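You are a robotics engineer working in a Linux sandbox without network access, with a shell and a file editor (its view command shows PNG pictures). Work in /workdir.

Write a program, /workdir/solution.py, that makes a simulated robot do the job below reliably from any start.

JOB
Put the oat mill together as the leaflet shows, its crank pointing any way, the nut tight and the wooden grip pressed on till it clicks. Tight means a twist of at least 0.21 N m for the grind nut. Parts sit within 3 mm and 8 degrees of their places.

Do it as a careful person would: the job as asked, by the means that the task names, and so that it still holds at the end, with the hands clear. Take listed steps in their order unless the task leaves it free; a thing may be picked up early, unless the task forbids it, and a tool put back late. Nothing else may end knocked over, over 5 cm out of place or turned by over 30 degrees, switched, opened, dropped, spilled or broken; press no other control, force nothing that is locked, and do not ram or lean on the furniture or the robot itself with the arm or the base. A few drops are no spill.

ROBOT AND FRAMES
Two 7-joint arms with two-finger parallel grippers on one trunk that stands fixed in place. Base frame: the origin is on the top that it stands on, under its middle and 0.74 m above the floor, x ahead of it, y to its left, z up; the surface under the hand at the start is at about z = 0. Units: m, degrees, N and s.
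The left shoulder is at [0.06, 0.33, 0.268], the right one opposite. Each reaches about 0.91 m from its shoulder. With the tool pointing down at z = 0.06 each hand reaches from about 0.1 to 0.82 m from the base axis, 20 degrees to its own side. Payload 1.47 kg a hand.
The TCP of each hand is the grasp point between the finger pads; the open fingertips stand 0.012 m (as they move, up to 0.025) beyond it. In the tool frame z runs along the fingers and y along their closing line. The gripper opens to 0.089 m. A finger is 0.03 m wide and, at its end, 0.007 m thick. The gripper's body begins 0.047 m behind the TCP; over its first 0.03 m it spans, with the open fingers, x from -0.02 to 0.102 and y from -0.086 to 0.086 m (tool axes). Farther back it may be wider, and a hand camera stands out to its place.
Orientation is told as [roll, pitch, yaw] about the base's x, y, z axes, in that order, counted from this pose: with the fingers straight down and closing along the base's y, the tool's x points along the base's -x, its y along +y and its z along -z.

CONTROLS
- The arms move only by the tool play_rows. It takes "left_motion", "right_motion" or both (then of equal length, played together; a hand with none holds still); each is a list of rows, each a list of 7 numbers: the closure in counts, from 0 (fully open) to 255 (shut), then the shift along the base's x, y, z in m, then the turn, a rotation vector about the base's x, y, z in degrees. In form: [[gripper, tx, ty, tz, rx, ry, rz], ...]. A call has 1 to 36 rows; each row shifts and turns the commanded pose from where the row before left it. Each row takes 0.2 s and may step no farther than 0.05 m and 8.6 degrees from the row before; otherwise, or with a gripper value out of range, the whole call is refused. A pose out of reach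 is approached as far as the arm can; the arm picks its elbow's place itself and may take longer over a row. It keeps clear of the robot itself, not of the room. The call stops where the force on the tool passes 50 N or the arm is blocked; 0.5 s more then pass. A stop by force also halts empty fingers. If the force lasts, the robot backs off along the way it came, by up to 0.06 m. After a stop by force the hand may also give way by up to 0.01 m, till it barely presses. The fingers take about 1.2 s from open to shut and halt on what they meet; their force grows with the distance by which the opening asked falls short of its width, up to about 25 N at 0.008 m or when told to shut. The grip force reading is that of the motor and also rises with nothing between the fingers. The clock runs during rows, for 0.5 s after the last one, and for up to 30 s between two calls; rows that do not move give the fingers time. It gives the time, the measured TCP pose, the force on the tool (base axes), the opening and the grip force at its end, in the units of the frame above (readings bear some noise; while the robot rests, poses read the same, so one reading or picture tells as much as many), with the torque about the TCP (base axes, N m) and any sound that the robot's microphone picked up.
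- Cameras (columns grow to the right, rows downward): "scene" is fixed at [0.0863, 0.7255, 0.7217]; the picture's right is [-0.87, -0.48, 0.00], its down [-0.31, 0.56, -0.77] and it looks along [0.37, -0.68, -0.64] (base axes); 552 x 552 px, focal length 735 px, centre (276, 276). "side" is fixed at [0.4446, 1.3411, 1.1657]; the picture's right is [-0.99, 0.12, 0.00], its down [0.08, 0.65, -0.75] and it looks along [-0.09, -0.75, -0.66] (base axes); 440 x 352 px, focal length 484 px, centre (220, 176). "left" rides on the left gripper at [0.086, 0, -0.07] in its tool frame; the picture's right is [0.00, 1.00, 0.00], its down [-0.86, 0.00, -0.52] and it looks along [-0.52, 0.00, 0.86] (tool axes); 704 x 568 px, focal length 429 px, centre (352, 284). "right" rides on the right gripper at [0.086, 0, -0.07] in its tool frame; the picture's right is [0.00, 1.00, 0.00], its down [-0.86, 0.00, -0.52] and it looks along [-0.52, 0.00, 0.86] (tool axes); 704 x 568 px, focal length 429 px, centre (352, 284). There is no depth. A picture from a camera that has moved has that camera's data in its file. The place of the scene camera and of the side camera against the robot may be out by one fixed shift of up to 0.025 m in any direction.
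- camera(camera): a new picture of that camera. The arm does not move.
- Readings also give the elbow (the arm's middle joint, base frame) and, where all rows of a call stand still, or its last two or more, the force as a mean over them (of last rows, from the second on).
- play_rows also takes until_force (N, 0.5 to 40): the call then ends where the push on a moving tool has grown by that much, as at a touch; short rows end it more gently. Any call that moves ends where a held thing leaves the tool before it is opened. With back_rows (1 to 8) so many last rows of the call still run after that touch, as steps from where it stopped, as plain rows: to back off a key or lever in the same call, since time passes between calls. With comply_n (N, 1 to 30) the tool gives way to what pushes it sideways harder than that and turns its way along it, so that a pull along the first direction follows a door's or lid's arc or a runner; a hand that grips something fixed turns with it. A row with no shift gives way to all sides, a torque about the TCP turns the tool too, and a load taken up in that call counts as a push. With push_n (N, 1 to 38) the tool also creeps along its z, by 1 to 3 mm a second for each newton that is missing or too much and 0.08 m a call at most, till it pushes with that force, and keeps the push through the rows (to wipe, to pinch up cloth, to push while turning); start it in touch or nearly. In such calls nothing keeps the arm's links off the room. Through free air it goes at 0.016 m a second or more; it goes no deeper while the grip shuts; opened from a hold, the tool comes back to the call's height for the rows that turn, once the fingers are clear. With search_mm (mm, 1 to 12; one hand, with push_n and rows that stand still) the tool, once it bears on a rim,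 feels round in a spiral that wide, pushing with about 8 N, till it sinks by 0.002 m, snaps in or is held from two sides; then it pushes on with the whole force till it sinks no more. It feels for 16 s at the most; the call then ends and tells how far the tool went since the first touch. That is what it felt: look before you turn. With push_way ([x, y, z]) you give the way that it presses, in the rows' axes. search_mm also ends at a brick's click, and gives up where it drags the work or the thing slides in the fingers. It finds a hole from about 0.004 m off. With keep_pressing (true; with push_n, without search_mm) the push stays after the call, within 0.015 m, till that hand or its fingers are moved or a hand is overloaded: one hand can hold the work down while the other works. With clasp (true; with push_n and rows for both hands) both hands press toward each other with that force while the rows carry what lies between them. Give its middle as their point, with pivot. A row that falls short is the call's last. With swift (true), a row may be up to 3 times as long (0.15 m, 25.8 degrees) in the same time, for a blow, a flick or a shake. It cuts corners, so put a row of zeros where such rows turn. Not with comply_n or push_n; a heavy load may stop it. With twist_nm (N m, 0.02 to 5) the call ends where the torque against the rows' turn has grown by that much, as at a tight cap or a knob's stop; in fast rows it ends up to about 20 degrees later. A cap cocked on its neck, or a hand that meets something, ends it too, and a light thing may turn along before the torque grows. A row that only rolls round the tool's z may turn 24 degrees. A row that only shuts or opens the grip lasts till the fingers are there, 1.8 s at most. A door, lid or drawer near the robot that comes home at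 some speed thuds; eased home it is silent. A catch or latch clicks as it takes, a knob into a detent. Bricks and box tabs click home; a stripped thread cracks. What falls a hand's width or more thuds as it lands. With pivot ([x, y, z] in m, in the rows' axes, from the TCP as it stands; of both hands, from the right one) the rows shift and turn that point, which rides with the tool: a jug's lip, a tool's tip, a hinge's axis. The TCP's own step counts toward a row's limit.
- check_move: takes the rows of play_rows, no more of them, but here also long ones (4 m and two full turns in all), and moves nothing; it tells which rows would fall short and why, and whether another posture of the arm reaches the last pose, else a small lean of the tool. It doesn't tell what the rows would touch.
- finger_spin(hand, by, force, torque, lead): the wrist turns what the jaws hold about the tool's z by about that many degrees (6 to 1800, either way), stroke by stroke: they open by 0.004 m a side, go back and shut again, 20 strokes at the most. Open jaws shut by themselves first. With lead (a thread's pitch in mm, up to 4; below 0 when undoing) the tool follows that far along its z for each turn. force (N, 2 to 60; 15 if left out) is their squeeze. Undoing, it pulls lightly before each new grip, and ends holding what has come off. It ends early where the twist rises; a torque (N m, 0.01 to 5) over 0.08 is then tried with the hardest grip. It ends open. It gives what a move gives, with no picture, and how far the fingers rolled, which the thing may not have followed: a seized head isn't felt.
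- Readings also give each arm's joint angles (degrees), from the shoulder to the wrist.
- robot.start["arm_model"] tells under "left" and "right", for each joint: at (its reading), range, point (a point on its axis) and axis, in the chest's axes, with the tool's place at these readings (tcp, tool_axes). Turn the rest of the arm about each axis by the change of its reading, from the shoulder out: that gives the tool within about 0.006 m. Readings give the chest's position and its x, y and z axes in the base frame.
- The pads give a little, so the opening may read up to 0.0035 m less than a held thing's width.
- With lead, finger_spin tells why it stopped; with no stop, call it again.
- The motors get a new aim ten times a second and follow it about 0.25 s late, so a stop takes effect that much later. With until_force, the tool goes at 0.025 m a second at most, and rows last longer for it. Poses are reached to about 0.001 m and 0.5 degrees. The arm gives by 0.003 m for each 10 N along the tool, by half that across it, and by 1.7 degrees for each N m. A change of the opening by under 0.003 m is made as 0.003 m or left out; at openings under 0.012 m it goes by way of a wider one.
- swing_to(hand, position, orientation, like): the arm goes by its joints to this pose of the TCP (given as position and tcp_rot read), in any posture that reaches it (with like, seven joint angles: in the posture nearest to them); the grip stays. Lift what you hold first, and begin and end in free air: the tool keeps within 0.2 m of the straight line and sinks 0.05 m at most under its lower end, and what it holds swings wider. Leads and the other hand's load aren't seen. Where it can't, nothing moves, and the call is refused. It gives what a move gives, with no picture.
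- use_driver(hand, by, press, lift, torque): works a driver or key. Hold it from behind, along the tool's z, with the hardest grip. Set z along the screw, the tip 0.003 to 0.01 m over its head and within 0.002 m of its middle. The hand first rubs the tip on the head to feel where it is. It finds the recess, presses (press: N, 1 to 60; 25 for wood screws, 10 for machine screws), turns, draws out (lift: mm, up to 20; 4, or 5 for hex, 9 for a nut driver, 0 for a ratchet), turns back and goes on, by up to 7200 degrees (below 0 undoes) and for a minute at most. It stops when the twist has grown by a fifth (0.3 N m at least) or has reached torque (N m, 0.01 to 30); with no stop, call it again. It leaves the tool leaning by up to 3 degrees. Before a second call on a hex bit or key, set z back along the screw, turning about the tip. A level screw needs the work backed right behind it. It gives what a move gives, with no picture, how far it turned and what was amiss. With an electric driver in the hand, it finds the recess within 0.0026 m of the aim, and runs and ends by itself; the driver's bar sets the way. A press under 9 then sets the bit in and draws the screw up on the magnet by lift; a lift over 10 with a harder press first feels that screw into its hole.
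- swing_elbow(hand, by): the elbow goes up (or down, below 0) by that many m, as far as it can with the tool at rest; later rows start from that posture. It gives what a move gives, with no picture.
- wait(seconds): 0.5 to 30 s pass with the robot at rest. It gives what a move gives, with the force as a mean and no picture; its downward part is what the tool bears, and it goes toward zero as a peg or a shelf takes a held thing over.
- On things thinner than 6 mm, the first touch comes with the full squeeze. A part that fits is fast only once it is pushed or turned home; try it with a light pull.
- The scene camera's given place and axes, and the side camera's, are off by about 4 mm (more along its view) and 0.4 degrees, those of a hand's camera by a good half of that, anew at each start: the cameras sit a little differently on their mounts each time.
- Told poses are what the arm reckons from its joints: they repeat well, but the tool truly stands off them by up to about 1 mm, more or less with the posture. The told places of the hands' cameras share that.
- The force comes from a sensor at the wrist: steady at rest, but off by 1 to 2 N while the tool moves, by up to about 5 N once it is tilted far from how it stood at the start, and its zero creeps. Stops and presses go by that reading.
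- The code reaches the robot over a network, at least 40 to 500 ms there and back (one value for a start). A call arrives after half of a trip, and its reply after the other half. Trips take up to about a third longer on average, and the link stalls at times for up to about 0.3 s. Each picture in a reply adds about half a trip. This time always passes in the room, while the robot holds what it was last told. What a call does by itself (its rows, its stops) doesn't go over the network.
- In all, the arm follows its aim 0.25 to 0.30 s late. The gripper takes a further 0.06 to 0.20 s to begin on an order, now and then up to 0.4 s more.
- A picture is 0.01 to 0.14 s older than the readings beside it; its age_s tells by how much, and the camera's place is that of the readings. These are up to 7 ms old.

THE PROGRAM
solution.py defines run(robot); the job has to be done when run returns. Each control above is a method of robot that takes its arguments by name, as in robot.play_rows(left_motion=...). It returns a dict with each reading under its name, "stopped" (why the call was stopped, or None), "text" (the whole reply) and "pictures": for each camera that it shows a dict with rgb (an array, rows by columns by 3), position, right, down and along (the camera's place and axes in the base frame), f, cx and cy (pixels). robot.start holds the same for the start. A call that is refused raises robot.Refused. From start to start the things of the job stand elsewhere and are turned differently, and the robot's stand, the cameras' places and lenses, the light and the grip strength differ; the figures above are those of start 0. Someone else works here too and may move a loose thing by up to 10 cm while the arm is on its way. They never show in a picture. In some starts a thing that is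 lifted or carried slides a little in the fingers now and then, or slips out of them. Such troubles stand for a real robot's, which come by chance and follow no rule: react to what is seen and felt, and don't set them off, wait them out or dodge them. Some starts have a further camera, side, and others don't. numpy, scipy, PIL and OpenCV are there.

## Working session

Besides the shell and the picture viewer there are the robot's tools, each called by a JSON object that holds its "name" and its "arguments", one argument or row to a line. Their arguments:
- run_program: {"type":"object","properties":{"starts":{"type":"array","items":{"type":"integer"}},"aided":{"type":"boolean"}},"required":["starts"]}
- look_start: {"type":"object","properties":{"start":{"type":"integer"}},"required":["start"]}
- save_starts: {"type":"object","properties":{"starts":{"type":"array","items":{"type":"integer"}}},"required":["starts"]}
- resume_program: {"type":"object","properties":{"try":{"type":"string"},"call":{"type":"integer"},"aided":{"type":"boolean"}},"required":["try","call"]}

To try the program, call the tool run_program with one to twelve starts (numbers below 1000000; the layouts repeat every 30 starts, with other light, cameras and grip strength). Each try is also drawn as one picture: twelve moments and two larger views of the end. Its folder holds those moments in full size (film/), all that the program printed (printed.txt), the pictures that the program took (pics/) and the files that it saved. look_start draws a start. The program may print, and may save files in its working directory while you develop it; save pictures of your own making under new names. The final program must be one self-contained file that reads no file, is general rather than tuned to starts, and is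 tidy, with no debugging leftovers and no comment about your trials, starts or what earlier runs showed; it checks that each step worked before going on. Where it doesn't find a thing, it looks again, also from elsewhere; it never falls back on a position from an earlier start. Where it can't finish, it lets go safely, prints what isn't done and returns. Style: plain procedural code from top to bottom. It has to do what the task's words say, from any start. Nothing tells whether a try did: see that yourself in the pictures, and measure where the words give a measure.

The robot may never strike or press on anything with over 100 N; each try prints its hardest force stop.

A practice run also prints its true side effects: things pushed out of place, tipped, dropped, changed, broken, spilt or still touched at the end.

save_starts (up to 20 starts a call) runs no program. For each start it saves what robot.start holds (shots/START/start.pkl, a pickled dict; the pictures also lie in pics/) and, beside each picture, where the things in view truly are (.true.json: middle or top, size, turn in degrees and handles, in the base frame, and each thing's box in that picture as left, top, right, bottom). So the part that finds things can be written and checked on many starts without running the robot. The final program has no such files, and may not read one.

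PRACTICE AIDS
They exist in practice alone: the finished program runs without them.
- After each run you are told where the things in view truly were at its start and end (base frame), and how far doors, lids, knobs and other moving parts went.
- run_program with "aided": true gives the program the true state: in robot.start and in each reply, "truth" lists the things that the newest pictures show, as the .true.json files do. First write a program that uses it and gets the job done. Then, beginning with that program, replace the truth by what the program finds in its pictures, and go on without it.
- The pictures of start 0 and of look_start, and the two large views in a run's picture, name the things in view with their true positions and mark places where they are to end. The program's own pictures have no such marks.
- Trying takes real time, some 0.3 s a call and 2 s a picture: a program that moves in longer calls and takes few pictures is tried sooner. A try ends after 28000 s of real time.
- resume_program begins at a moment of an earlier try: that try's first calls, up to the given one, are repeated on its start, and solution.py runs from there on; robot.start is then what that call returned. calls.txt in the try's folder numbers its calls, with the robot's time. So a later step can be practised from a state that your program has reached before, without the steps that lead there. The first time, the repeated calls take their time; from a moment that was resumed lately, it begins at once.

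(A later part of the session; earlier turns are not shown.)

View /workdir/v/a.png

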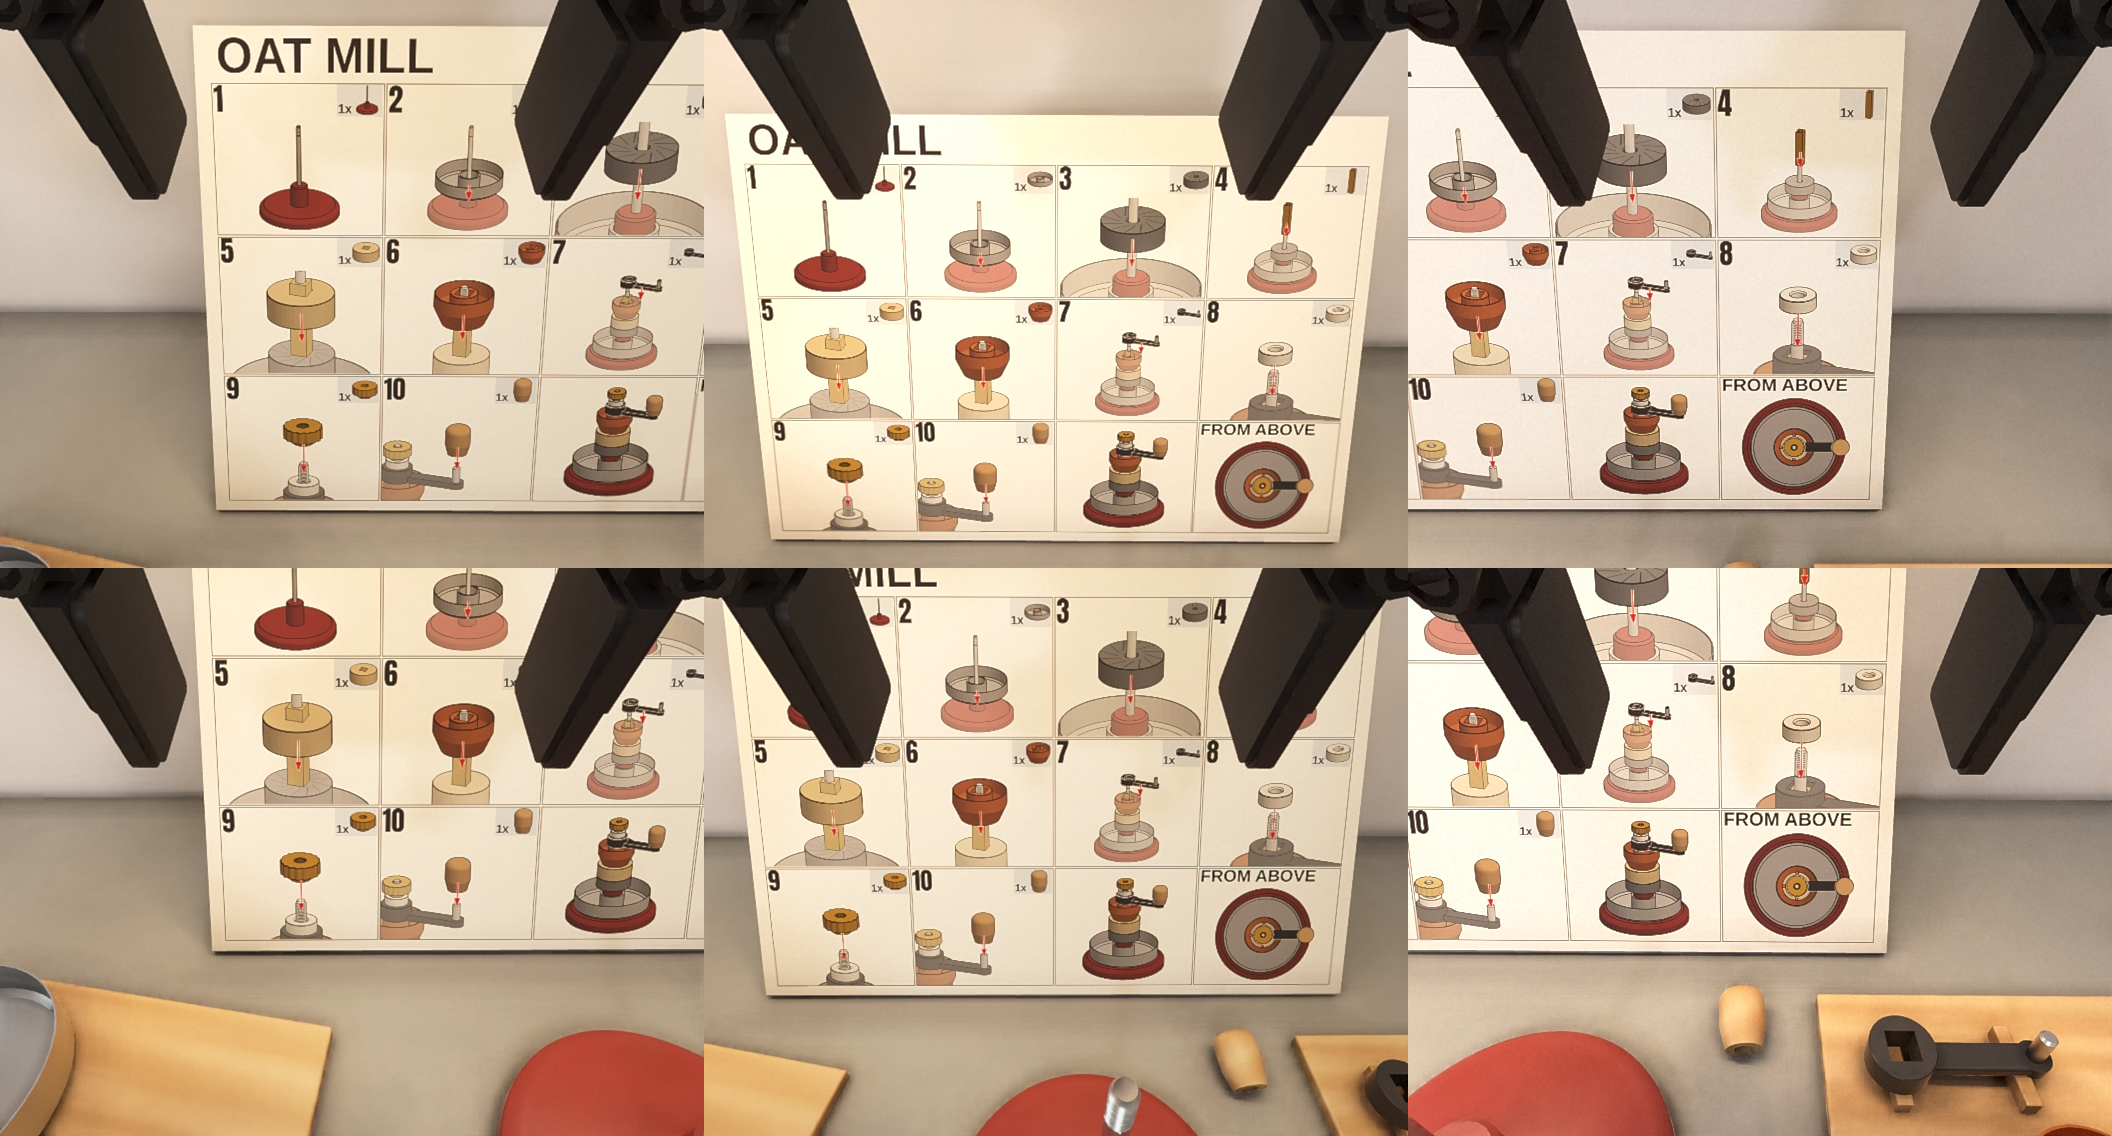

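```bash
cd /workdir; cat > lib.py <<'E'
import numpy as np, os, sys, math, pickle
from scipy.spatial.transform import Rotation as Rot
R0=np.diag([-1.,1,-1])
def rot_of(rpy): return Rot.from_euler('xyz',rpy,degrees=True).as_matrix()@R0
def rpy_of(R): return Rot.from_matrix(R@R0.T).as_euler('xyz',degrees=True)
CAMP=np.array([0.086,0,-0.07])
S={'g':{'left':0,'right':0}}
def pose(h):
    st=S['r']; return np.array(st[h+'_position']),rot_of(st[h+'_tcp_rot'])
def go(robot,h,p,R,g=None,verbose=False,step=0.04,**kw):
    if g is None: g=S['g'][h]
    S['g'][h]=g
    p0,Ra=pose(h)
    d=np.array(p)-p0; rv=Rot.from_matrix(R@Ra.T).as_rotvec(degrees=True)
    n=int(max(1,math.ceil(np.linalg.norm(d)/step),math.ceil(np.linalg.norm(rv)/8)))
    r=robot.play_rows(**{h+'_motion':[[g,*(d/n),*(rv/n)]]*n},**kw)
    S['r']=r
    p1,R1=pose(h)
    e=np.linalg.norm(p1-p); ea=np.degrees(Rot.from_matrix(R@R1.T).magnitude())
    if verbose or r['stopped'] or e>0.003: print(h,'go',np.round(p,3),np.round(rpy_of(R)),'err',round(e,4),round(ea,1),r['stopped'],r[h+'_joint angles'])
    return r
def snap(robot,h,name):
    r=robot.camera(camera=h)
    pic=dict(r['pictures'][h]); pic['tcp']=pose(h); pic['truth']=r.get('truth'); pic['other']=pose('left' if h=='right' else 'right'); pic['hand']=h
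    pic['width']=S['r'][h+'_grip_width']
    pickle.dump(pic,open(name+'.pkl','wb'))
    return pic
def look_at(robot,h,t,yaw,pitch,dist,name,elev=8):
    R=rot_of([0,pitch,yaw])
    a=math.radians(31-elev)
    al=R@np.array([-math.sin(a),0,math.cos(a)])
    cam=np.array(t)-al*dist
    p=cam-R@CAMP
    go(robot,h,p,R)
    return snap(robot,h,name)
E
cat > solution.py <<'E'
import sys; sys.path.insert(0,'/workdir')
from lib import *
def run(robot):
    S['r']=robot.start
    T={t['name']:np.array(t['centre']) for t in robot.start['truth']}
    go(robot,'right',[0.36,-0.33,0.3],rot_of([0,0,0]))
    def up(h):
        p,R=pose(h); p[2]=max(p[2],0.2); go(robot,h,p,R)
    for n,d in (('flour pan',0.2),('grey bed stone',0.16),('beige runner stone',0.16)):
        for k,(yaw,pitch) in enumerate(((0,20),(-60,-12))):
            up('left')
            look_at(robot,'left',T[n],yaw,pitch,d*(1.1 if k else 1),n.split()[-2]+str(k))
    up('left')
    go(robot,'left',[0.36,0.2,0.3],rot_of([0,0,0]))
    c=T['mill stand'].copy()
    look_at(robot,'left',[c[0],c[1],0.08],-90,-40,0.26,'stand0')
    look_at(robot,'left',[c[0],c[1],0.15],-90,-55,0.15,'stand1')
    go(robot,'left',[0.36,0.2,0.3],rot_of([0,0,-45]))
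    go(robot,'left',[0.36,0.3,0.3],rot_of([0,0,0]))
    for n,d in (('copper hopper',0.16),('black crank',0.16),('square drive sleeve',0.19),('white collar',0.14),('grind nut',0.14),('wooden grip',0.15)):
        for k,(yaw,pitch) in enumerate(((0,20),(0,-15))):
            up('right')
            look_at(robot,'right',T[n],yaw,pitch,d*(1.1 if k else 1),n.split()[-1]+str(k))
    up('right')
    go(robot,'right',[0.33,-0.2,0.33],rot_of([0,0,0]))
    go(robot,'right',[0.33,-0.05,0.33],rot_of([0,0,0]))
    look_at(robot,'left',[0.33,-0.05,0.39],-90,-67,0.27,'grip0')
    go(robot,'right',[0.33,-0.05,0.33],rot_of([0,0,90]))
    snap(robot,'left','grip1')
    go(robot,'right',[0.33,-0.05,0.33],rot_of([0,0,90]),g=95)
    S['r']=robot.wait(seconds=1)
    snap(robot,'left','grip2')
    go(robot,'right',[0.33,-0.05,0.33],rot_of([0,0,90]),g=255)
    S['r']=robot.wait(seconds=1)
    snap(robot,'left','grip3')
    snap(robot,'right','closed')
    go(robot,'right',[0.33,-0.05,0.33],rot_of([0,0,0]),g=255)
    snap(robot,'left','grip4')
E
```

```text
(no output)
```

{"name": "run_program", "arguments": {
  "starts": [7],
  "aided": true
}}

```text
start 7: the program ran to its end; ended at 103 s after 79 calls; force stops 0; side effects: pressed on light switch with the arm or base; pressed on light switch rocker1 with the arm or base; picture: runs/004_start7/film.png
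truly, at the start (base frame, m): mill stand middle [0.436, 0.001, 0.085], turned -4.0 degrees; flour pan middle [0.433, 0.24, 0.023], turned -170.0 degrees; grey bed stone middle [0.241, 0.278, 0.009], turned 1.0 degrees; square drive sleeve middle [0.467, -0.336, 0.044], turned -82.0 degrees; beige runner stone middle [0.318, 0.305, 0.021], turned -90.0 degrees; copper hopper middle [0.298, -0.355, 0.026], turned -10.0 degrees; black crank middle [0.45, -0.216, 0.033], turned -82.0 degrees; white collar middle [0.298, -0.217, 0.015], turned -25.0 degrees; grind nut middle [0.241, -0.24, 0.008], turned 77.0 degrees; wooden grip middle [0.4, -0.273, 0.023], turned 85.0 degrees; parts board middle [0.383, -0.277, 0.013], turned -82.0 degrees; parts board middle [0.393, 0.275, 0.005], turned -90.0 degrees; oat mill leaflet middle [0.637, -0.027, 0.133], turned -90.0 degrees
truly, at the end (base frame, m): mill stand middle [0.436, 0.001, 0.085], turned -4.0 degrees; flour pan middle [0.433, 0.24, 0.023], turned -170.0 degrees; grey bed stone middle [0.241, 0.278, 0.009], turned 1.0 degrees; square drive sleeve middle [0.467, -0.336, 0.044], turned -82.0 degrees; beige runner stone middle [0.318, 0.305, 0.021], turned -90.0 degrees; copper hopper middle [0.298, -0.355, 0.026], turned -10.0 degrees; black crank middle [0.45, -0.216, 0.033], turned -82.0 degrees; white collar middle [0.298, -0.217, 0.015], turned -25.0 degrees; grind nut middle [0.241, -0.24, 0.008], turned 77.0 degrees; wooden grip middle [0.4, -0.273, 0.023], turned 85.0 degrees; oat mill leaflet middle [0.637, -0.027, 0.133], turned -90.0 degrees; parts board middle [0.383, -0.277, 0.013], turned -82.0 degrees
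left go [0.24  0.28  0.103] [  0. -12. -60.] err 0.0328 19.9 None [-118.4, 83.2, 126.6, 170.7, -50.0, 85.3, -168.2]
left go [0.255 0.28  0.2  ] [ -4.  -3. -42.] err 0.0553 0.2 None [-116.1, 84.9, 128.6, 169.1, -48.3, 88.2, -166.8]
left go [0.317 0.307 0.115] [  0. -12. -60.] err 0.009 6.1 None [-101.2, 117.9, 113.3, 161.8, -76.4, 114.1, -175.6]
left go [0.436 0.122 0.2  ] [  0. -40. -90.] err 0.032 20.4 None [-61.9, 117.8, 122.2, 140.8, -80.9, 98.5, -175.4]
left go [0.436 0.041 0.211] [  0. -55. -90.] err 0.0954 28.7 None [-61.8, 117.8, 121.9, 141.0, -81.3, 98.0, -175.1]
right go [ 0.44  -0.336  0.163] [  0. -15.   0.] err 0.0408 17.4 stopped in row 4 (right hand): the arm was blocked (forearm on something outside); the commanded pose is now the measured one [90.8, -45.3, -77.5, 126.9, -45.6, 74.8, -145.1]
right go [ 0.304 -0.217  0.091] [  0. -15.   0.] err 0.0683 19.1 stopped in row 4 (right hand): the arm was blocked (forearm on something outside); the commanded pose is now the measured one [85.5, -50.4, -59.1, 150.8, -41.5, 70.9, -122.2]
right go [ 0.291 -0.24   0.053] [ 0. 20.  0.] err 0.128 13.0 stopped in row 3 (right hand): the arm was blocked (forearm on something outside); the commanded pose is now the measured one [81.0, -46.9, -54.0, 148.4, -33.4, 73.4, -127.6]
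right go [ 0.247 -0.24   0.084] [  0. -15.   0.] err 0.1202 16.4 stopped in row 3 (right hand): the arm was blocked (forearm on something outside); the commanded pose is now the measured one [72.4, -50.2, -45.1, 153.9, -34.0, 71.1, -126.8]
left go [0.33  0.122 0.442] [  0. -67. -90.] err 0.0149 7.5 None [-55.3, 117.7, 147.1, 141.3, -60.1, 82.7, -175.5]
```

View /workdir/runs/004_start7/film.png

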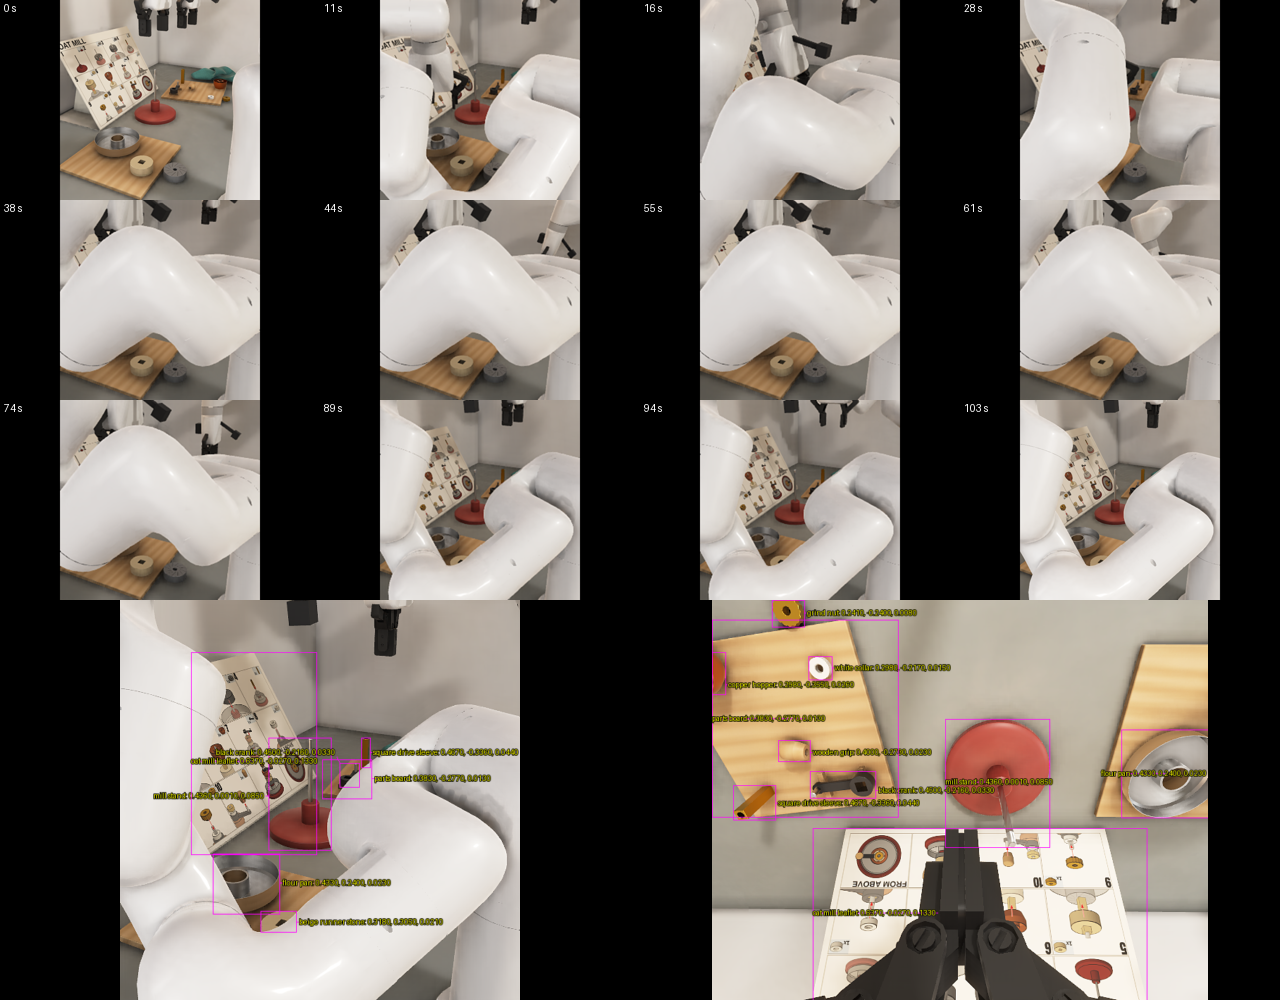

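```bash
cd /workdir; cat > mont.py <<'E'
import sys,pickle,cv2,numpy as np
def load(f):
    if f.endswith('.pkl'): return pickle.load(open(f,'rb'))['rgb'][:,:,::-1].copy()
    return cv2.imread(f)
def mont(ims,cols,out,names=None):
    H=max(i.shape[0] for i in ims);W=max(i.shape[1] for i in ims)
    rows=(len(ims)+cols-1)//cols
    M=np.zeros((H*rows,W*cols,3),np.uint8)
    for k,i in enumerate(ims):
        i=np.ascontiguousarray(i)
        if names: cv2.putText(i,names[k],(3,14),0,0.5,(255,0,255),1)
        M[k//cols*H:k//cols*H+i.shape[0],k%cols*W:k%cols*W+i.shape[1]]=i
    cv2.imwrite(out,M)
if __name__=='__main__':
    cols=int(sys.argv[1]); sc=float(sys.argv[2]); fs=sys.argv[3:]
    mont([cv2.resize(load(f),None,fx=sc,fy=sc,interpolation=cv2.INTER_AREA if sc<1 else cv2.INTER_CUBIC) for f in fs],cols,'/workdir/v/a.png',[f.split('/')[-1] for f in fs])
E
cd runs/004_start7; ls *.pkl; python3 ../../mont.py 4 0.7 flour0.pkl flour1.pkl bed0.pkl runner0.pkl stand1.pkl hopper0.pkl hopper1.pkl crank0.pkl grip0.pkl grip1.pkl grip2.pkl grip3.pkl
```

```text
bed0.pkl
bed1.pkl
closed.pkl
collar0.pkl
collar1.pkl
crank0.pkl
crank1.pkl
flour0.pkl
flour1.pkl
grip0.pkl
grip1.pkl
grip2.pkl
grip3.pkl
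grip4.pkl
hopper0.pkl
hopper1.pkl
nut0.pkl
nut1.pkl
runner0.pkl
runner1.pkl
sleeve0.pkl
sleeve1.pkl
stand0.pkl
stand1.pkl
```

View /workdir/v/a.png

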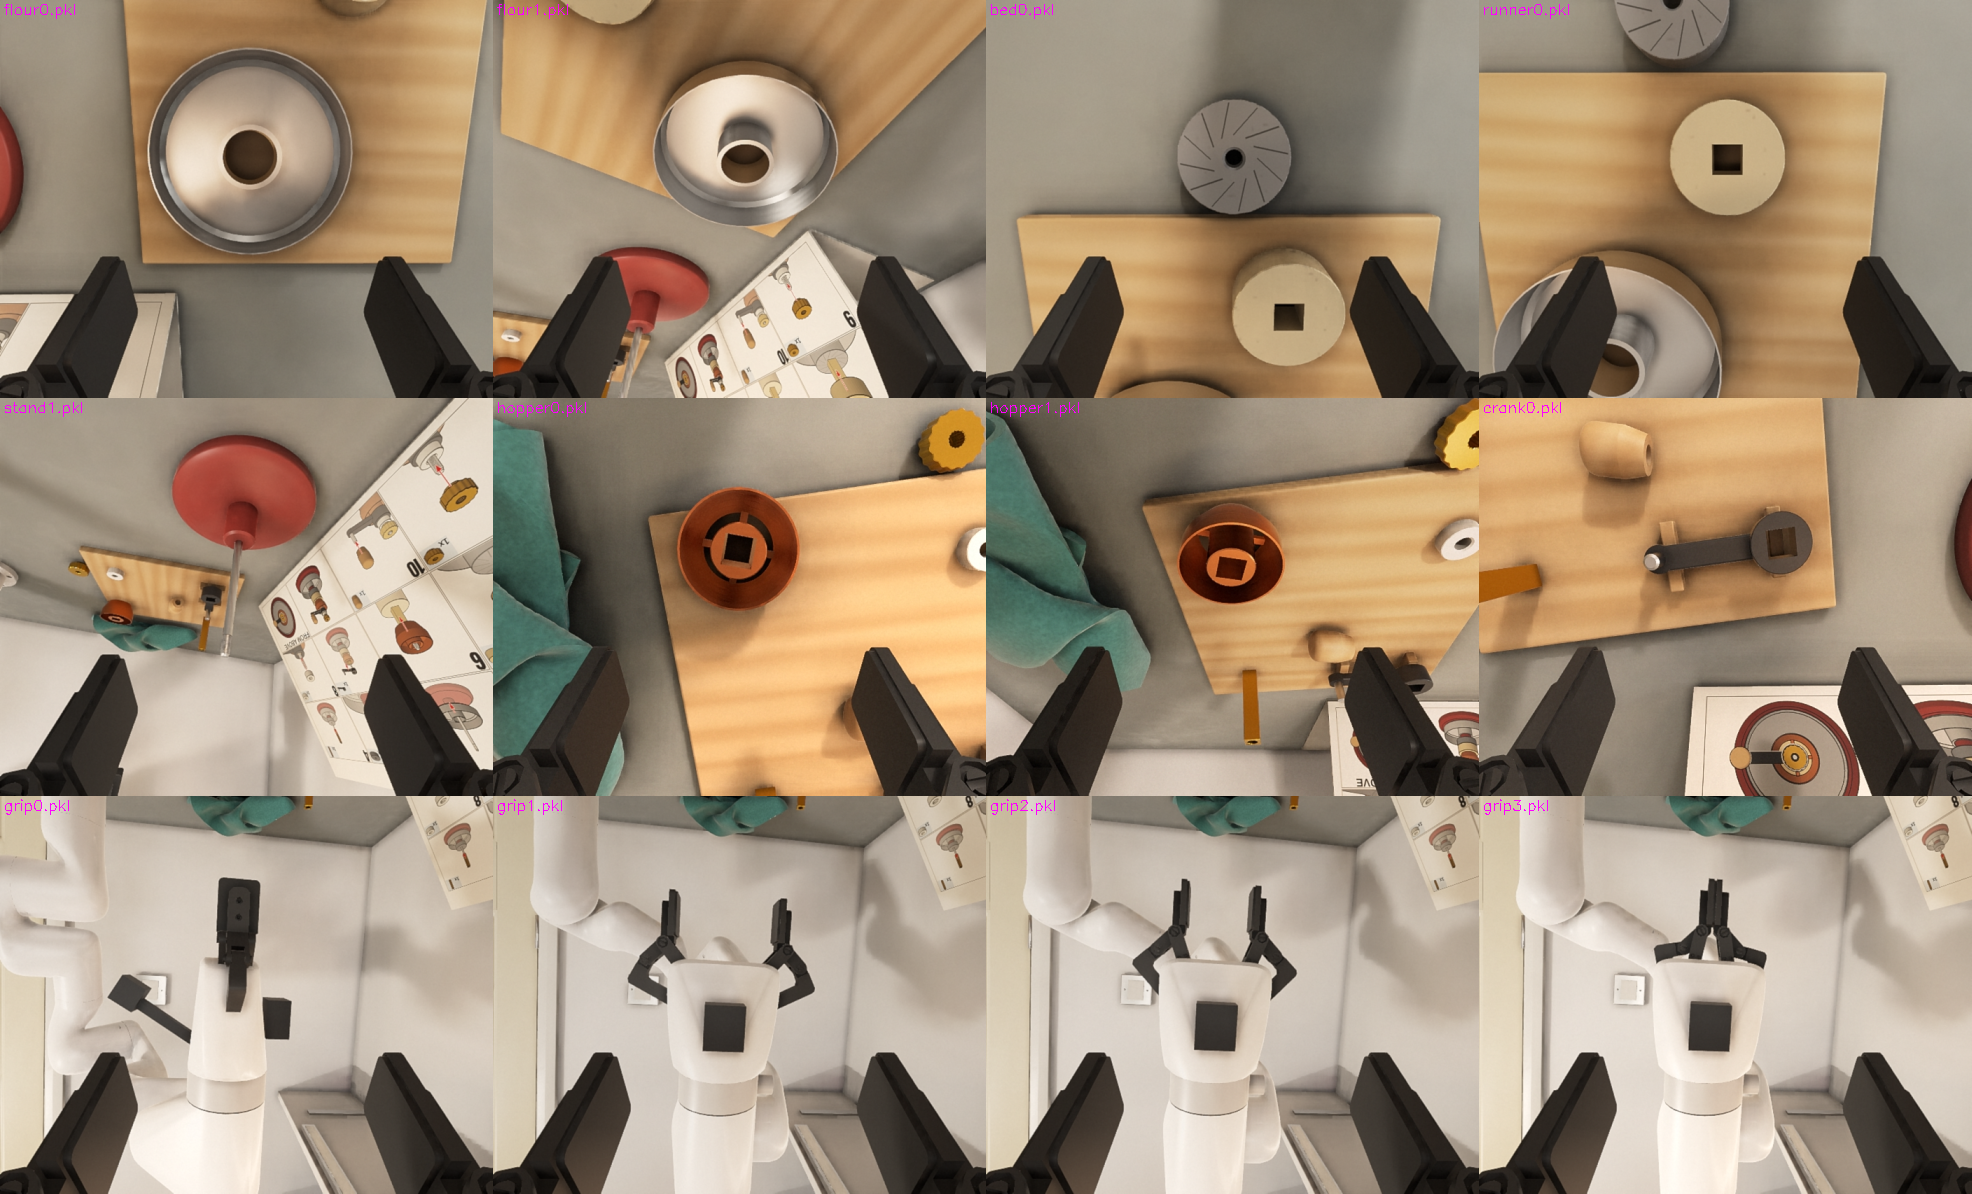

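```bash
cd /workdir; python3 mont.py 3 1.3 shots/12/pics/000_side.png shots/24/pics/000_side.png shots/23/pics/000_side.png shots/7/pics/000_side.png shots/1/pics/000_side.png shots/22/pics/000_side.png; python3 -c "
import pickle
for s in range(30):
    d=pickle.load(open(f'shots/{s}/start.pkl','rb'))
    print(s,d['left_joint angles'],d['left_elbow'],d['right_joint angles'],d['right_elbow'],d['right_position'],d['arm_model']['right']['point'][0], d['chest position'])
"
```

```text
0 [40.0, -12.0, -13.3, 119.9, -2.9, 71.8, -152.1] [0.0589, 0.346, 0.5652] [62.0, -27.6, -24.6, 125.9, -11.3, 79.8, -137.9] [0.0351, -0.4228, 0.5499] [0.3623, -0.149, 0.3164] [0.06, -0.33, 0.0] [0.0, -0.0001, 0.2679]
1 [61.7, -28.5, -23.8, 122.8, -11.1, 83.8, -138.4] [0.032, 0.4261, 0.5492] [80.4, -30.6, -49.9, 127.7, -23.8, 74.5, -138.5] [0.0801, -0.4549, 0.537] [0.4189, -0.1972, 0.2675] [0.06, -0.33, 0.0] [0.0, -0.0, 0.2681]
2 [40.1, -9.5, 0.1, 115.8, 0.0, 73.8, -139.7] [0.0628, 0.328, 0.5661] [76.1, -24.2, -64.1, 119.6, -22.6, 73.0, -158.8] [0.082, -0.4381, 0.545] [0.4878, -0.3127, 0.2649] [0.06, -0.33, 0.0] [-0.0, -0.0001, 0.2681]
3 [40.0, -11.0, -13.0, 121.0, -2.6, 69.8, -151.9] [0.0632, 0.343, 0.5651] [77.9, -35.9, -47.7, 129.1, -26.2, 78.1, -138.1] [0.0681, -0.4781, 0.526] [0.4073, -0.2188, 0.2773] [0.06, -0.33, 0.0] [-0.0002, 0.0, 0.2681]
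4 [29.3, 1.1, 5.2, 96.6, -0.1, 82.3, -145.5] [0.108, 0.297, 0.56] [72.0, -49.9, -38.7, 125.3, -28.8, 96.7, -138.9] [0.0299, -0.528, 0.4881] [0.3622, -0.2886, 0.348] [0.06, -0.33, 0.0] [0.0, 0.0, 0.2678]
5 [38.5, -14.9, -14.8, 128.5, -4.0, 66.1, -154.2] [0.0481, 0.3569, 0.564] [83.3, -18.8, -50.8, 119.4, -15.0, 73.5, -141.4] [0.0928, -0.397, 0.5561] [0.4384, -0.1488, 0.2825] [0.06, -0.33, 0.0] [-0.0001, -0.0001, 0.2681]
6 [27.1, -4.3, 2.9, 117.1, 0.2, 67.3, -150.1] [0.0859, 0.3139, 0.564] [73.2, -46.0, -39.3, 122.6, -27.3, 95.4, -139.2] [0.0389, -0.5138, 0.501] [0.3734, -0.2733, 0.3551] [0.06, -0.33, 0.0] [0.0001, 0.0, 0.268]
7 [61.4, -27.4, -23.8, 124.3, -10.9, 81.1, -138.3] [0.034, 0.4211, 0.55] [50.5, -20.3, -13.9, 123.0, -4.9, 76.8, -141.4] [0.036, -0.38, 0.5611] [0.3734, -0.1185, 0.3106] [0.06, -0.33, 0.0] [-0.0003, 0.0, 0.2681]
8 [26.5, 4.4, 10.6, 91.9, -0.8, 83.7, -142.9] [0.1219, 0.2879, 0.5561] [-67.5, -21.7, 38.5, 127.0, 14.1, 70.8, 144.2] [0.0632, -0.2531, 0.5549] [0.4187, -0.4853, 0.2673] [0.06, -0.33, 0.0] [0.0, 0.0001, 0.268]
9 [61.2, -24.8, -23.0, 121.7, -9.6, 81.5, -138.4] [0.0401, 0.4091, 0.5539] [81.6, -30.8, -48.3, 121.7, -22.9, 80.6, -138.4] [0.081, -0.4539, 0.5379] [0.4201, -0.1946, 0.3055] [0.06, -0.33, 0.0] [0.0, 0.0, 0.2679]
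10 [71.9, -23.3, -52.1, 117.3, -18.7, 78.1, -153.9] [0.0729, 0.4249, 0.55] [48.7, -18.2, -11.3, 115.8, -3.5, 82.1, -141.6] [0.0402, -0.3689, 0.562] [0.3762, -0.1077, 0.345] [0.06, -0.33, 0.0] [0.0, 0.0, 0.2681]
11 [46.3, -11.3, -6.3, 110.3, -1.2, 81.0, -139.8] [0.0601, 0.338, 0.566] [70.8, -35.9, -58.2, 126.1, -30.8, 76.8, -154.1] [0.0531, -0.4861, 0.522] [0.4524, -0.3357, 0.2619] [0.06, -0.33, 0.0] [0.0, -0.0002, 0.2679]
12 [-39.7, -20.7, 19.0, 121.7, 6.8, 78.1, 156.8] [0.027, 0.28, 0.56] [29.5, 8.2, 10.4, 99.7, -1.6, 72.2, -139.7] [0.1359, -0.276, 0.5509] [0.4626, -0.0024, 0.2731] [0.06, -0.33, 0.0] [-0.0, -0.0001, 0.2681]
13 [31.7, -5.8, -2.9, 120.6, -0.3, 65.4, -151.0] [0.0799, 0.321, 0.565] [72.3, -46.3, -41.0, 127.7, -28.1, 90.5, -139.0] [0.037, -0.5161, 0.4991] [0.3756, -0.2686, 0.3236] [0.06, -0.33, 0.0] [-0.0, -0.0001, 0.2679]
14 [39.9, -12.3, -13.4, 119.9, -3.0, 72.0, -152.2] [0.0581, 0.3471, 0.565] [77.6, -36.5, -45.3, 124.2, -25.1, 83.9, -138.5] [0.065, -0.4788, 0.5259] [0.4055, -0.2237, 0.3122] [0.06, -0.33, 0.0] [-0.0001, -0.0001, 0.2679]
15 [38.3, -19.8, -15.3, 121.8, -5.2, 77.4, -155.0] [0.0279, 0.373, 0.561] [81.2, -28.7, -48.9, 123.5, -21.9, 77.3, -139.0] [0.0819, -0.445, 0.5419] [0.4227, -0.1878, 0.2893] [0.06, -0.33, 0.0] [0.0002, 0.0, 0.2682]
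16 [24.4, 7.2, 15.2, 92.7, -1.9, 80.4, -140.2] [0.133, 0.2819, 0.5519] [75.0, -41.8, -41.2, 121.9, -26.2, 92.0, -138.9] [0.0501, -0.4991, 0.513] [0.387, -0.2531, 0.3464] [0.06, -0.33, 0.0] [-0.0, 0.0, 0.268]
17 [27.9, 6.3, 10.8, 95.4, -1.3, 78.4, -141.1] [0.1289, 0.282, 0.554] [-50.6, -37.1, 32.9, 132.7, 19.4, 80.3, 153.3] [-0.0079, -0.2031, 0.5278] [0.384, -0.3711, 0.296] [0.06, -0.33, 0.0] [-0.0, -0.0, 0.2679]
18 [35.7, -26.0, -15.8, 122.5, -6.9, 82.8, -157.6] [0.0007, 0.39, 0.5529] [51.5, -18.3, -13.8, 121.7, -4.3, 76.0, -140.6] [0.0432, -0.372, 0.5618] [0.3766, -0.1048, 0.3083] [0.06, -0.33, 0.0] [-0.0002, -0.0001, 0.268]
19 [3.8, 11.1, 27.4, 97.7, -5.5, 72.6, -147.5] [0.1608, 0.2988, 0.5471] [-62.1, -36.9, 4.3, 140.2, 2.6, 76.7, 120.7] [0.0009, -0.21, 0.5337] [0.2216, -0.5749, 0.2829] [0.06, -0.33, 0.0] [0.0001, 0.0001, 0.268]
20 [39.0, -13.2, -14.0, 125.9, -3.3, 66.9, -153.1] [0.055, 0.351, 0.565] [83.4, -19.7, -52.0, 123.8, -16.5, 69.4, -141.2] [0.093, -0.4031, 0.5549] [0.4356, -0.1541, 0.2569] [0.06, -0.33, 0.0] [-0.0, 0.0001, 0.268]
21 [43.1, -16.4, -6.0, 115.0, -1.7, 81.3, -142.4] [0.0402, 0.356, 0.5639] [112.6, -44.3, -88.5, 99.7, -44.7, 84.1, -149.5] [0.1871, -0.498, 0.4791] [0.5787, -0.3311, 0.2511] [0.06, -0.33, 0.0] [-0.0001, 0.0, 0.2681]
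22 [79.6, -31.1, -50.7, 130.7, -24.9, 71.9, -138.5] [0.0778, 0.4581, 0.5359] [81.3, -28.5, -48.5, 121.8, -21.4, 78.9, -139.2] [0.0822, -0.4439, 0.5419] [0.4231, -0.1872, 0.2997] [0.06, -0.33, 0.0] [-0.0001, -0.0001, 0.2679]
23 [15.1, 18.4, 24.3, 90.4, -7.8, 72.9, -139.4] [0.187, 0.273, 0.5311] [-83.4, -36.3, -0.2, 144.9, -0.3, 71.6, 96.3] [0.045, -0.1998, 0.5349] [0.0918, -0.6219, 0.2527] [0.06, -0.33, 0.0] [-0.0001, -0.0001, 0.2682]
24 [67.4, -26.9, -59.4, 124.8, -24.2, 71.5, -160.9] [0.0601, 0.4479, 0.5409] [35.1, -10.1, 4.2, 108.1, 0.7, 81.9, -140.7] [0.0578, -0.327, 0.566] [0.3877, -0.0567, 0.3478] [0.06, -0.33, 0.0] [0.0001, -0.0001, 0.2681]
25 [63.6, -45.0, -36.6, 129.2, -24.9, 89.7, -143.9] [0.0091, 0.5032, 0.5049] [9.5, 9.9, 23.8, 100.4, -4.2, 70.6, -145.6] [0.153, -0.293, 0.5479] [0.5065, -0.0578, 0.261] [0.06, -0.33, 0.0] [-0.0, 0.0001, 0.268]
26 [39.8, -13.6, -1.8, 112.0, -0.4, 81.6, -141.8] [0.0479, 0.3429, 0.5651] [61.9, -33.5, -24.4, 123.6, -13.2, 87.6, -138.2] [0.0221, -0.4481, 0.5388] [0.3476, -0.1803, 0.3525] [0.06, -0.33, 0.0] [-0.0, 0.0002, 0.268]
27 [60.3, -20.2, -21.6, 122.4, -7.5, 76.7, -138.4] [0.0489, 0.388, 0.56] [79.8, -34.2, -47.7, 125.2, -25.0, 80.2, -137.9] [0.0741, -0.4702, 0.53] [0.4126, -0.2093, 0.2954] [0.06, -0.33, 0.0] [0.0002, 0.0001, 0.2681]
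28 [40.2, -11.8, -13.2, 117.6, -2.8, 73.9, -152.0] [0.0599, 0.3459, 0.5649] [79.4, -33.4, -45.9, 121.1, -23.5, 84.1, -138.8] [0.0732, -0.4651, 0.5328] [0.4127, -0.2096, 0.3216] [0.06, -0.33, 0.0] [-0.0001, -0.0, 0.268]
29 [32.7, -11.1, 6.0, 110.0, 1.1, 81.0, -141.6] [0.053, 0.328, 0.566] [76.4, -40.2, -46.6, 130.8, -28.4, 80.5, -137.5] [0.0589, -0.496, 0.5152] [0.3979, -0.2361, 0.2796] [0.06, -0.33, 0.0] [-0.0001, 0.0001, 0.268]
```

View /workdir/v/a.png

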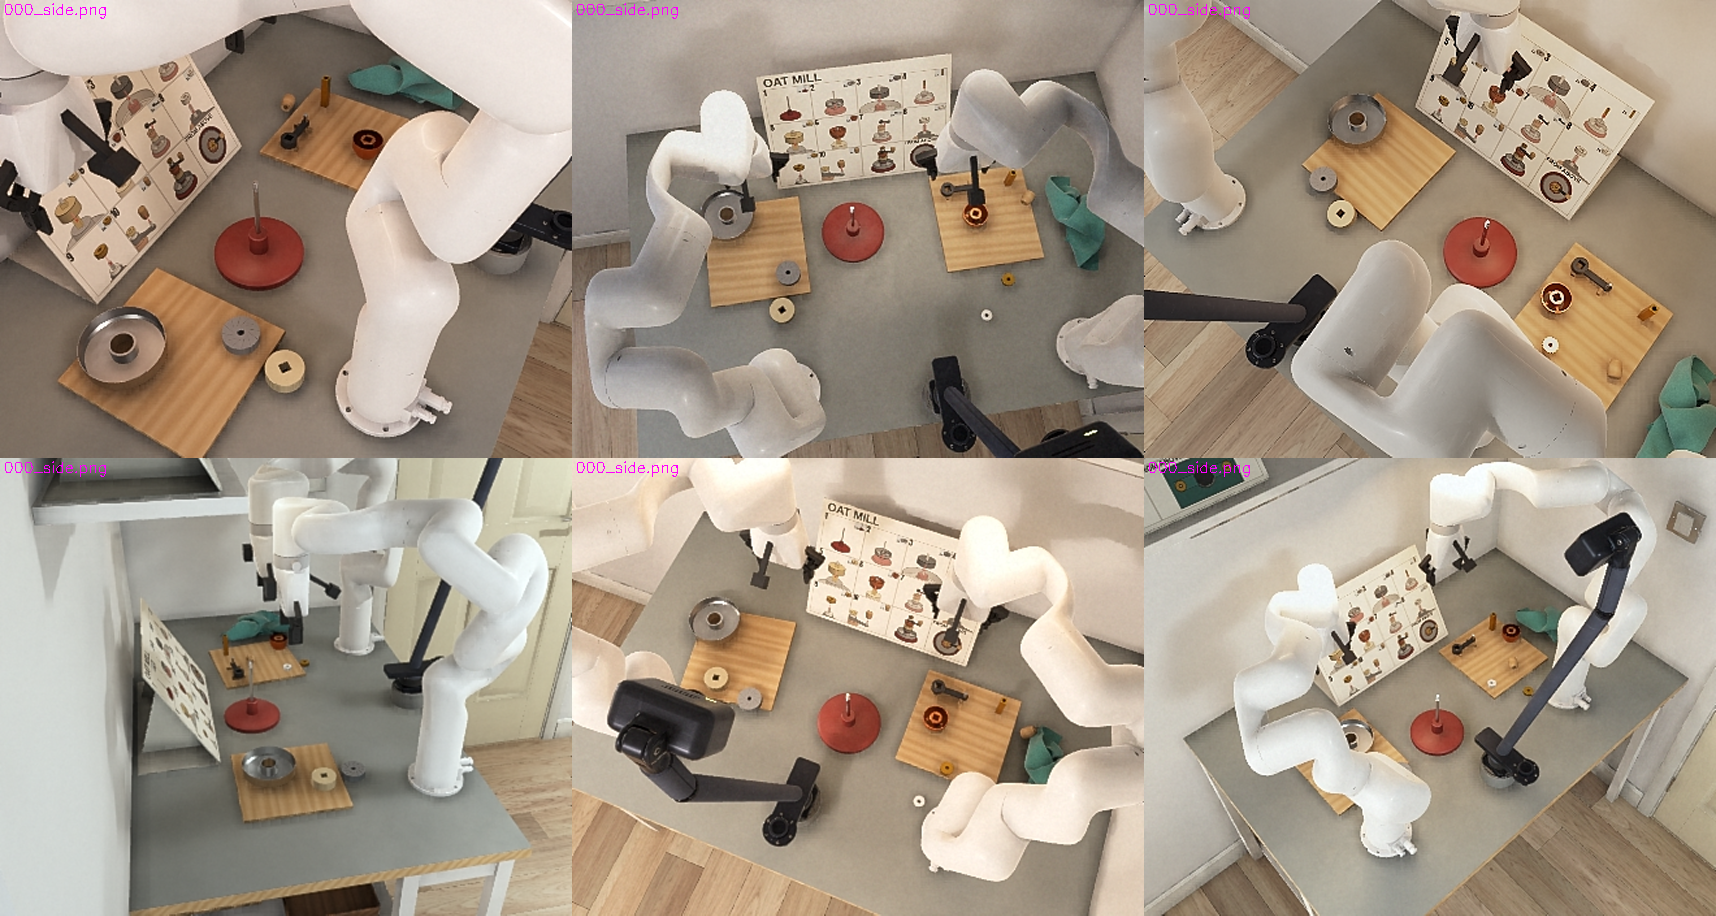

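```bash
cd /workdir; cat > dev.py <<'E'
import numpy as np, cv2, pickle, json
def L(f): return pickle.load(open(f,'rb'))
def proj(pic,P):
    d=np.asarray(P,float)-pic['position']
    z=d@pic['along']
    return np.stack([pic['cx']+pic['f']*(d@pic['right'])/z,pic['cy']+pic['f']*(d@pic['down'])/z],-1)
def rectify(pic,o,ex,ey,xr,yr,res=0.00025,grid=0.01,off=-0.5):
    xs=np.arange(xr[0],xr[1],res); ys=np.arange(yr[0],yr[1],res)
    X,Y=np.meshgrid(xs,ys)
    P=np.asarray(o)+X[...,None]*ex+Y[...,None]*ey
    uv=(proj(pic,P)+off).astype(np.float32)
    im=cv2.remap(pic['rgb'],uv[...,0],uv[...,1],cv2.INTER_CUBIC)[:,:,::-1].copy()
    if grid:
        ov=im.copy()
        for x in np.arange(np.ceil(xr[0]/grid),xr[1]/grid):
            c=int(round((x*grid-xr[0])/res)); cv2.line(ov,(c,0),(c,im.shape[0]),(0,255,0) if x else (0,0,255),1)
        for y in np.arange(np.ceil(yr[0]/grid),yr[1]/grid):
            c=int(round((y*grid-yr[0])/res)); cv2.line(ov,(0,c),(im.shape[1],c),(0,255,0) if y else (0,0,255),1)
        im=cv2.addWeighted(im,0.7,ov,0.3,0)
        for x in np.arange(np.ceil(xr[0]/grid),xr[1]/grid):
            c=int(round((x*grid-xr[0])/res)); cv2.putText(im,str(int(round(x*grid*1000))),(c-8,10),0,0.35,(255,0,0),1)
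        for y in np.arange(np.ceil(yr[0]/grid),yr[1]/grid):
            c=int(round((y*grid-yr[0])/res)); cv2.putText(im,str(int(round(y*grid*1000))),(0,c+4),0,0.35,(255,0,0),1)
    return im
E
python3 -c "
from dev import *
ims=[]
for n,ax,xr in (('grip0',0,(-0.07,0.12)),('grip4',0,(-0.07,0.12)),('grip1',1,(-0.09,0.09)),('grip2',1,(-0.09,0.09))):
    pic=L('runs/004_start7/'+n+'.pkl'); p,R=pic['other']
    print(R.T@(pic['position']-p), pic['width'])
    ims.append(rectify(pic,p,R[:,ax],R[:,2],xr,(-0.2,0.04),res=0.0004))
cv2.imwrite('v/a.png',np.hstack(ims))
"
```

```text
[ 0.01261838  0.28614415 -0.05909283] 0.0888
[ 0.01109268  0.28394209 -0.06128377] 0.0888
[-0.28511914  0.01030201 -0.05706948] 0.0888
[-0.2856903   0.00989545 -0.05991405] 0.0888
```

View /workdir/v/a.png

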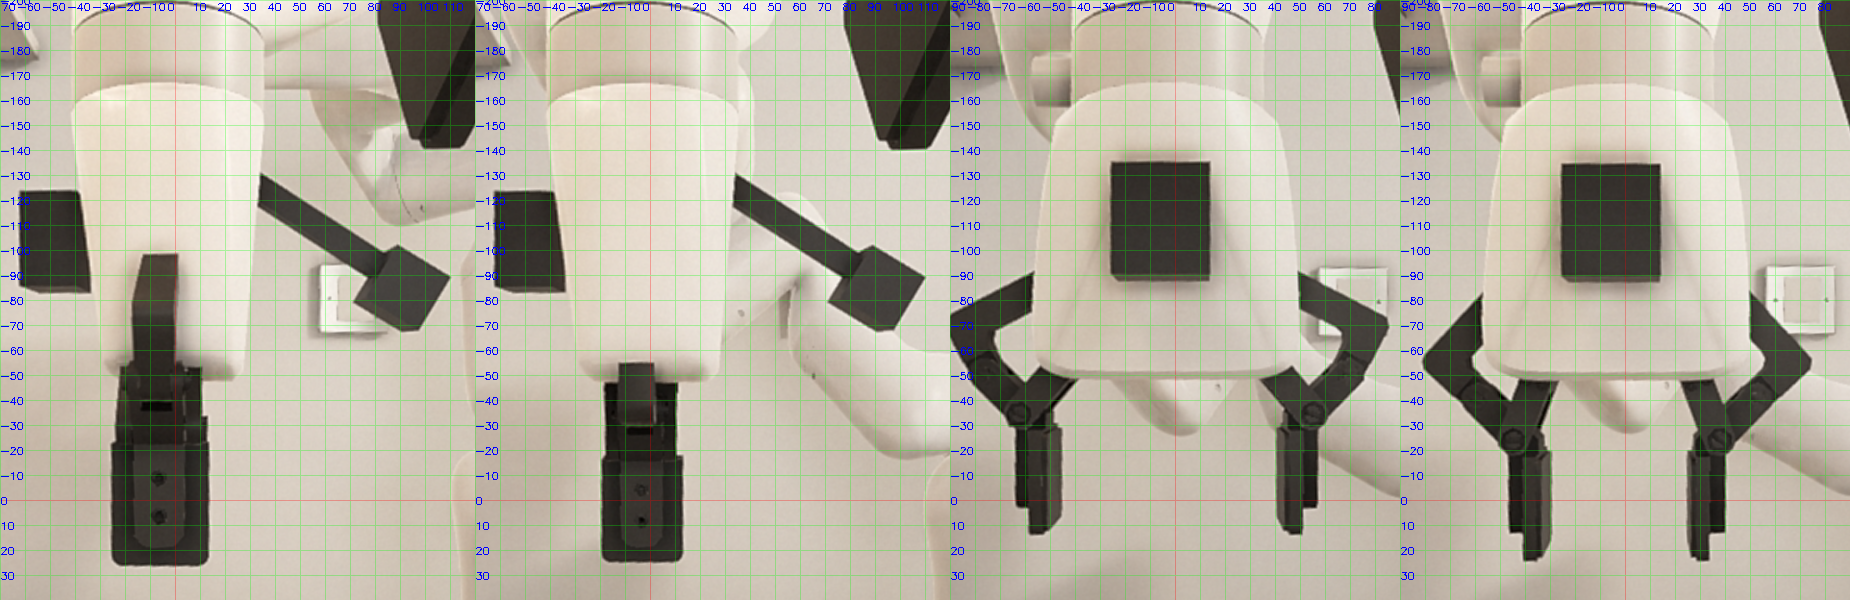

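```bash
cd /workdir; python3 -c "
from dev import *
from mont import mont
X=np.array([1.,0,0]);Y=np.array([0,1.,0]);Z=np.array([0,0,1.])
ims=[]
for n,c,r in (('flour0',(0.433,0.24,0.036),0.07),('bed0',(0.241,0.278,0.018),0.035),('runner0',(0.318,0.305,0.032),0.035),('hopper0',(0.298,-0.355,0.042),0.035),('crank0',(0.45,-0.216,0.032),0.055),('collar0',(0.298,-0.217,0.019),0.02),('nut0',(0.241,-0.24,0.015),0.025),('sleeve0',(0.467,-0.336,0.077),0.02)):
    pic=L('runs/004_start7/'+n+'.pkl')
    ims.append(rectify(pic,c,Y,X,(-r,r),(-r,r),res=r/240,grid=0.01 if r>0.03 else 0.005))
mont(ims,4,'v/a.png')
"
```

```text
(no output)
```

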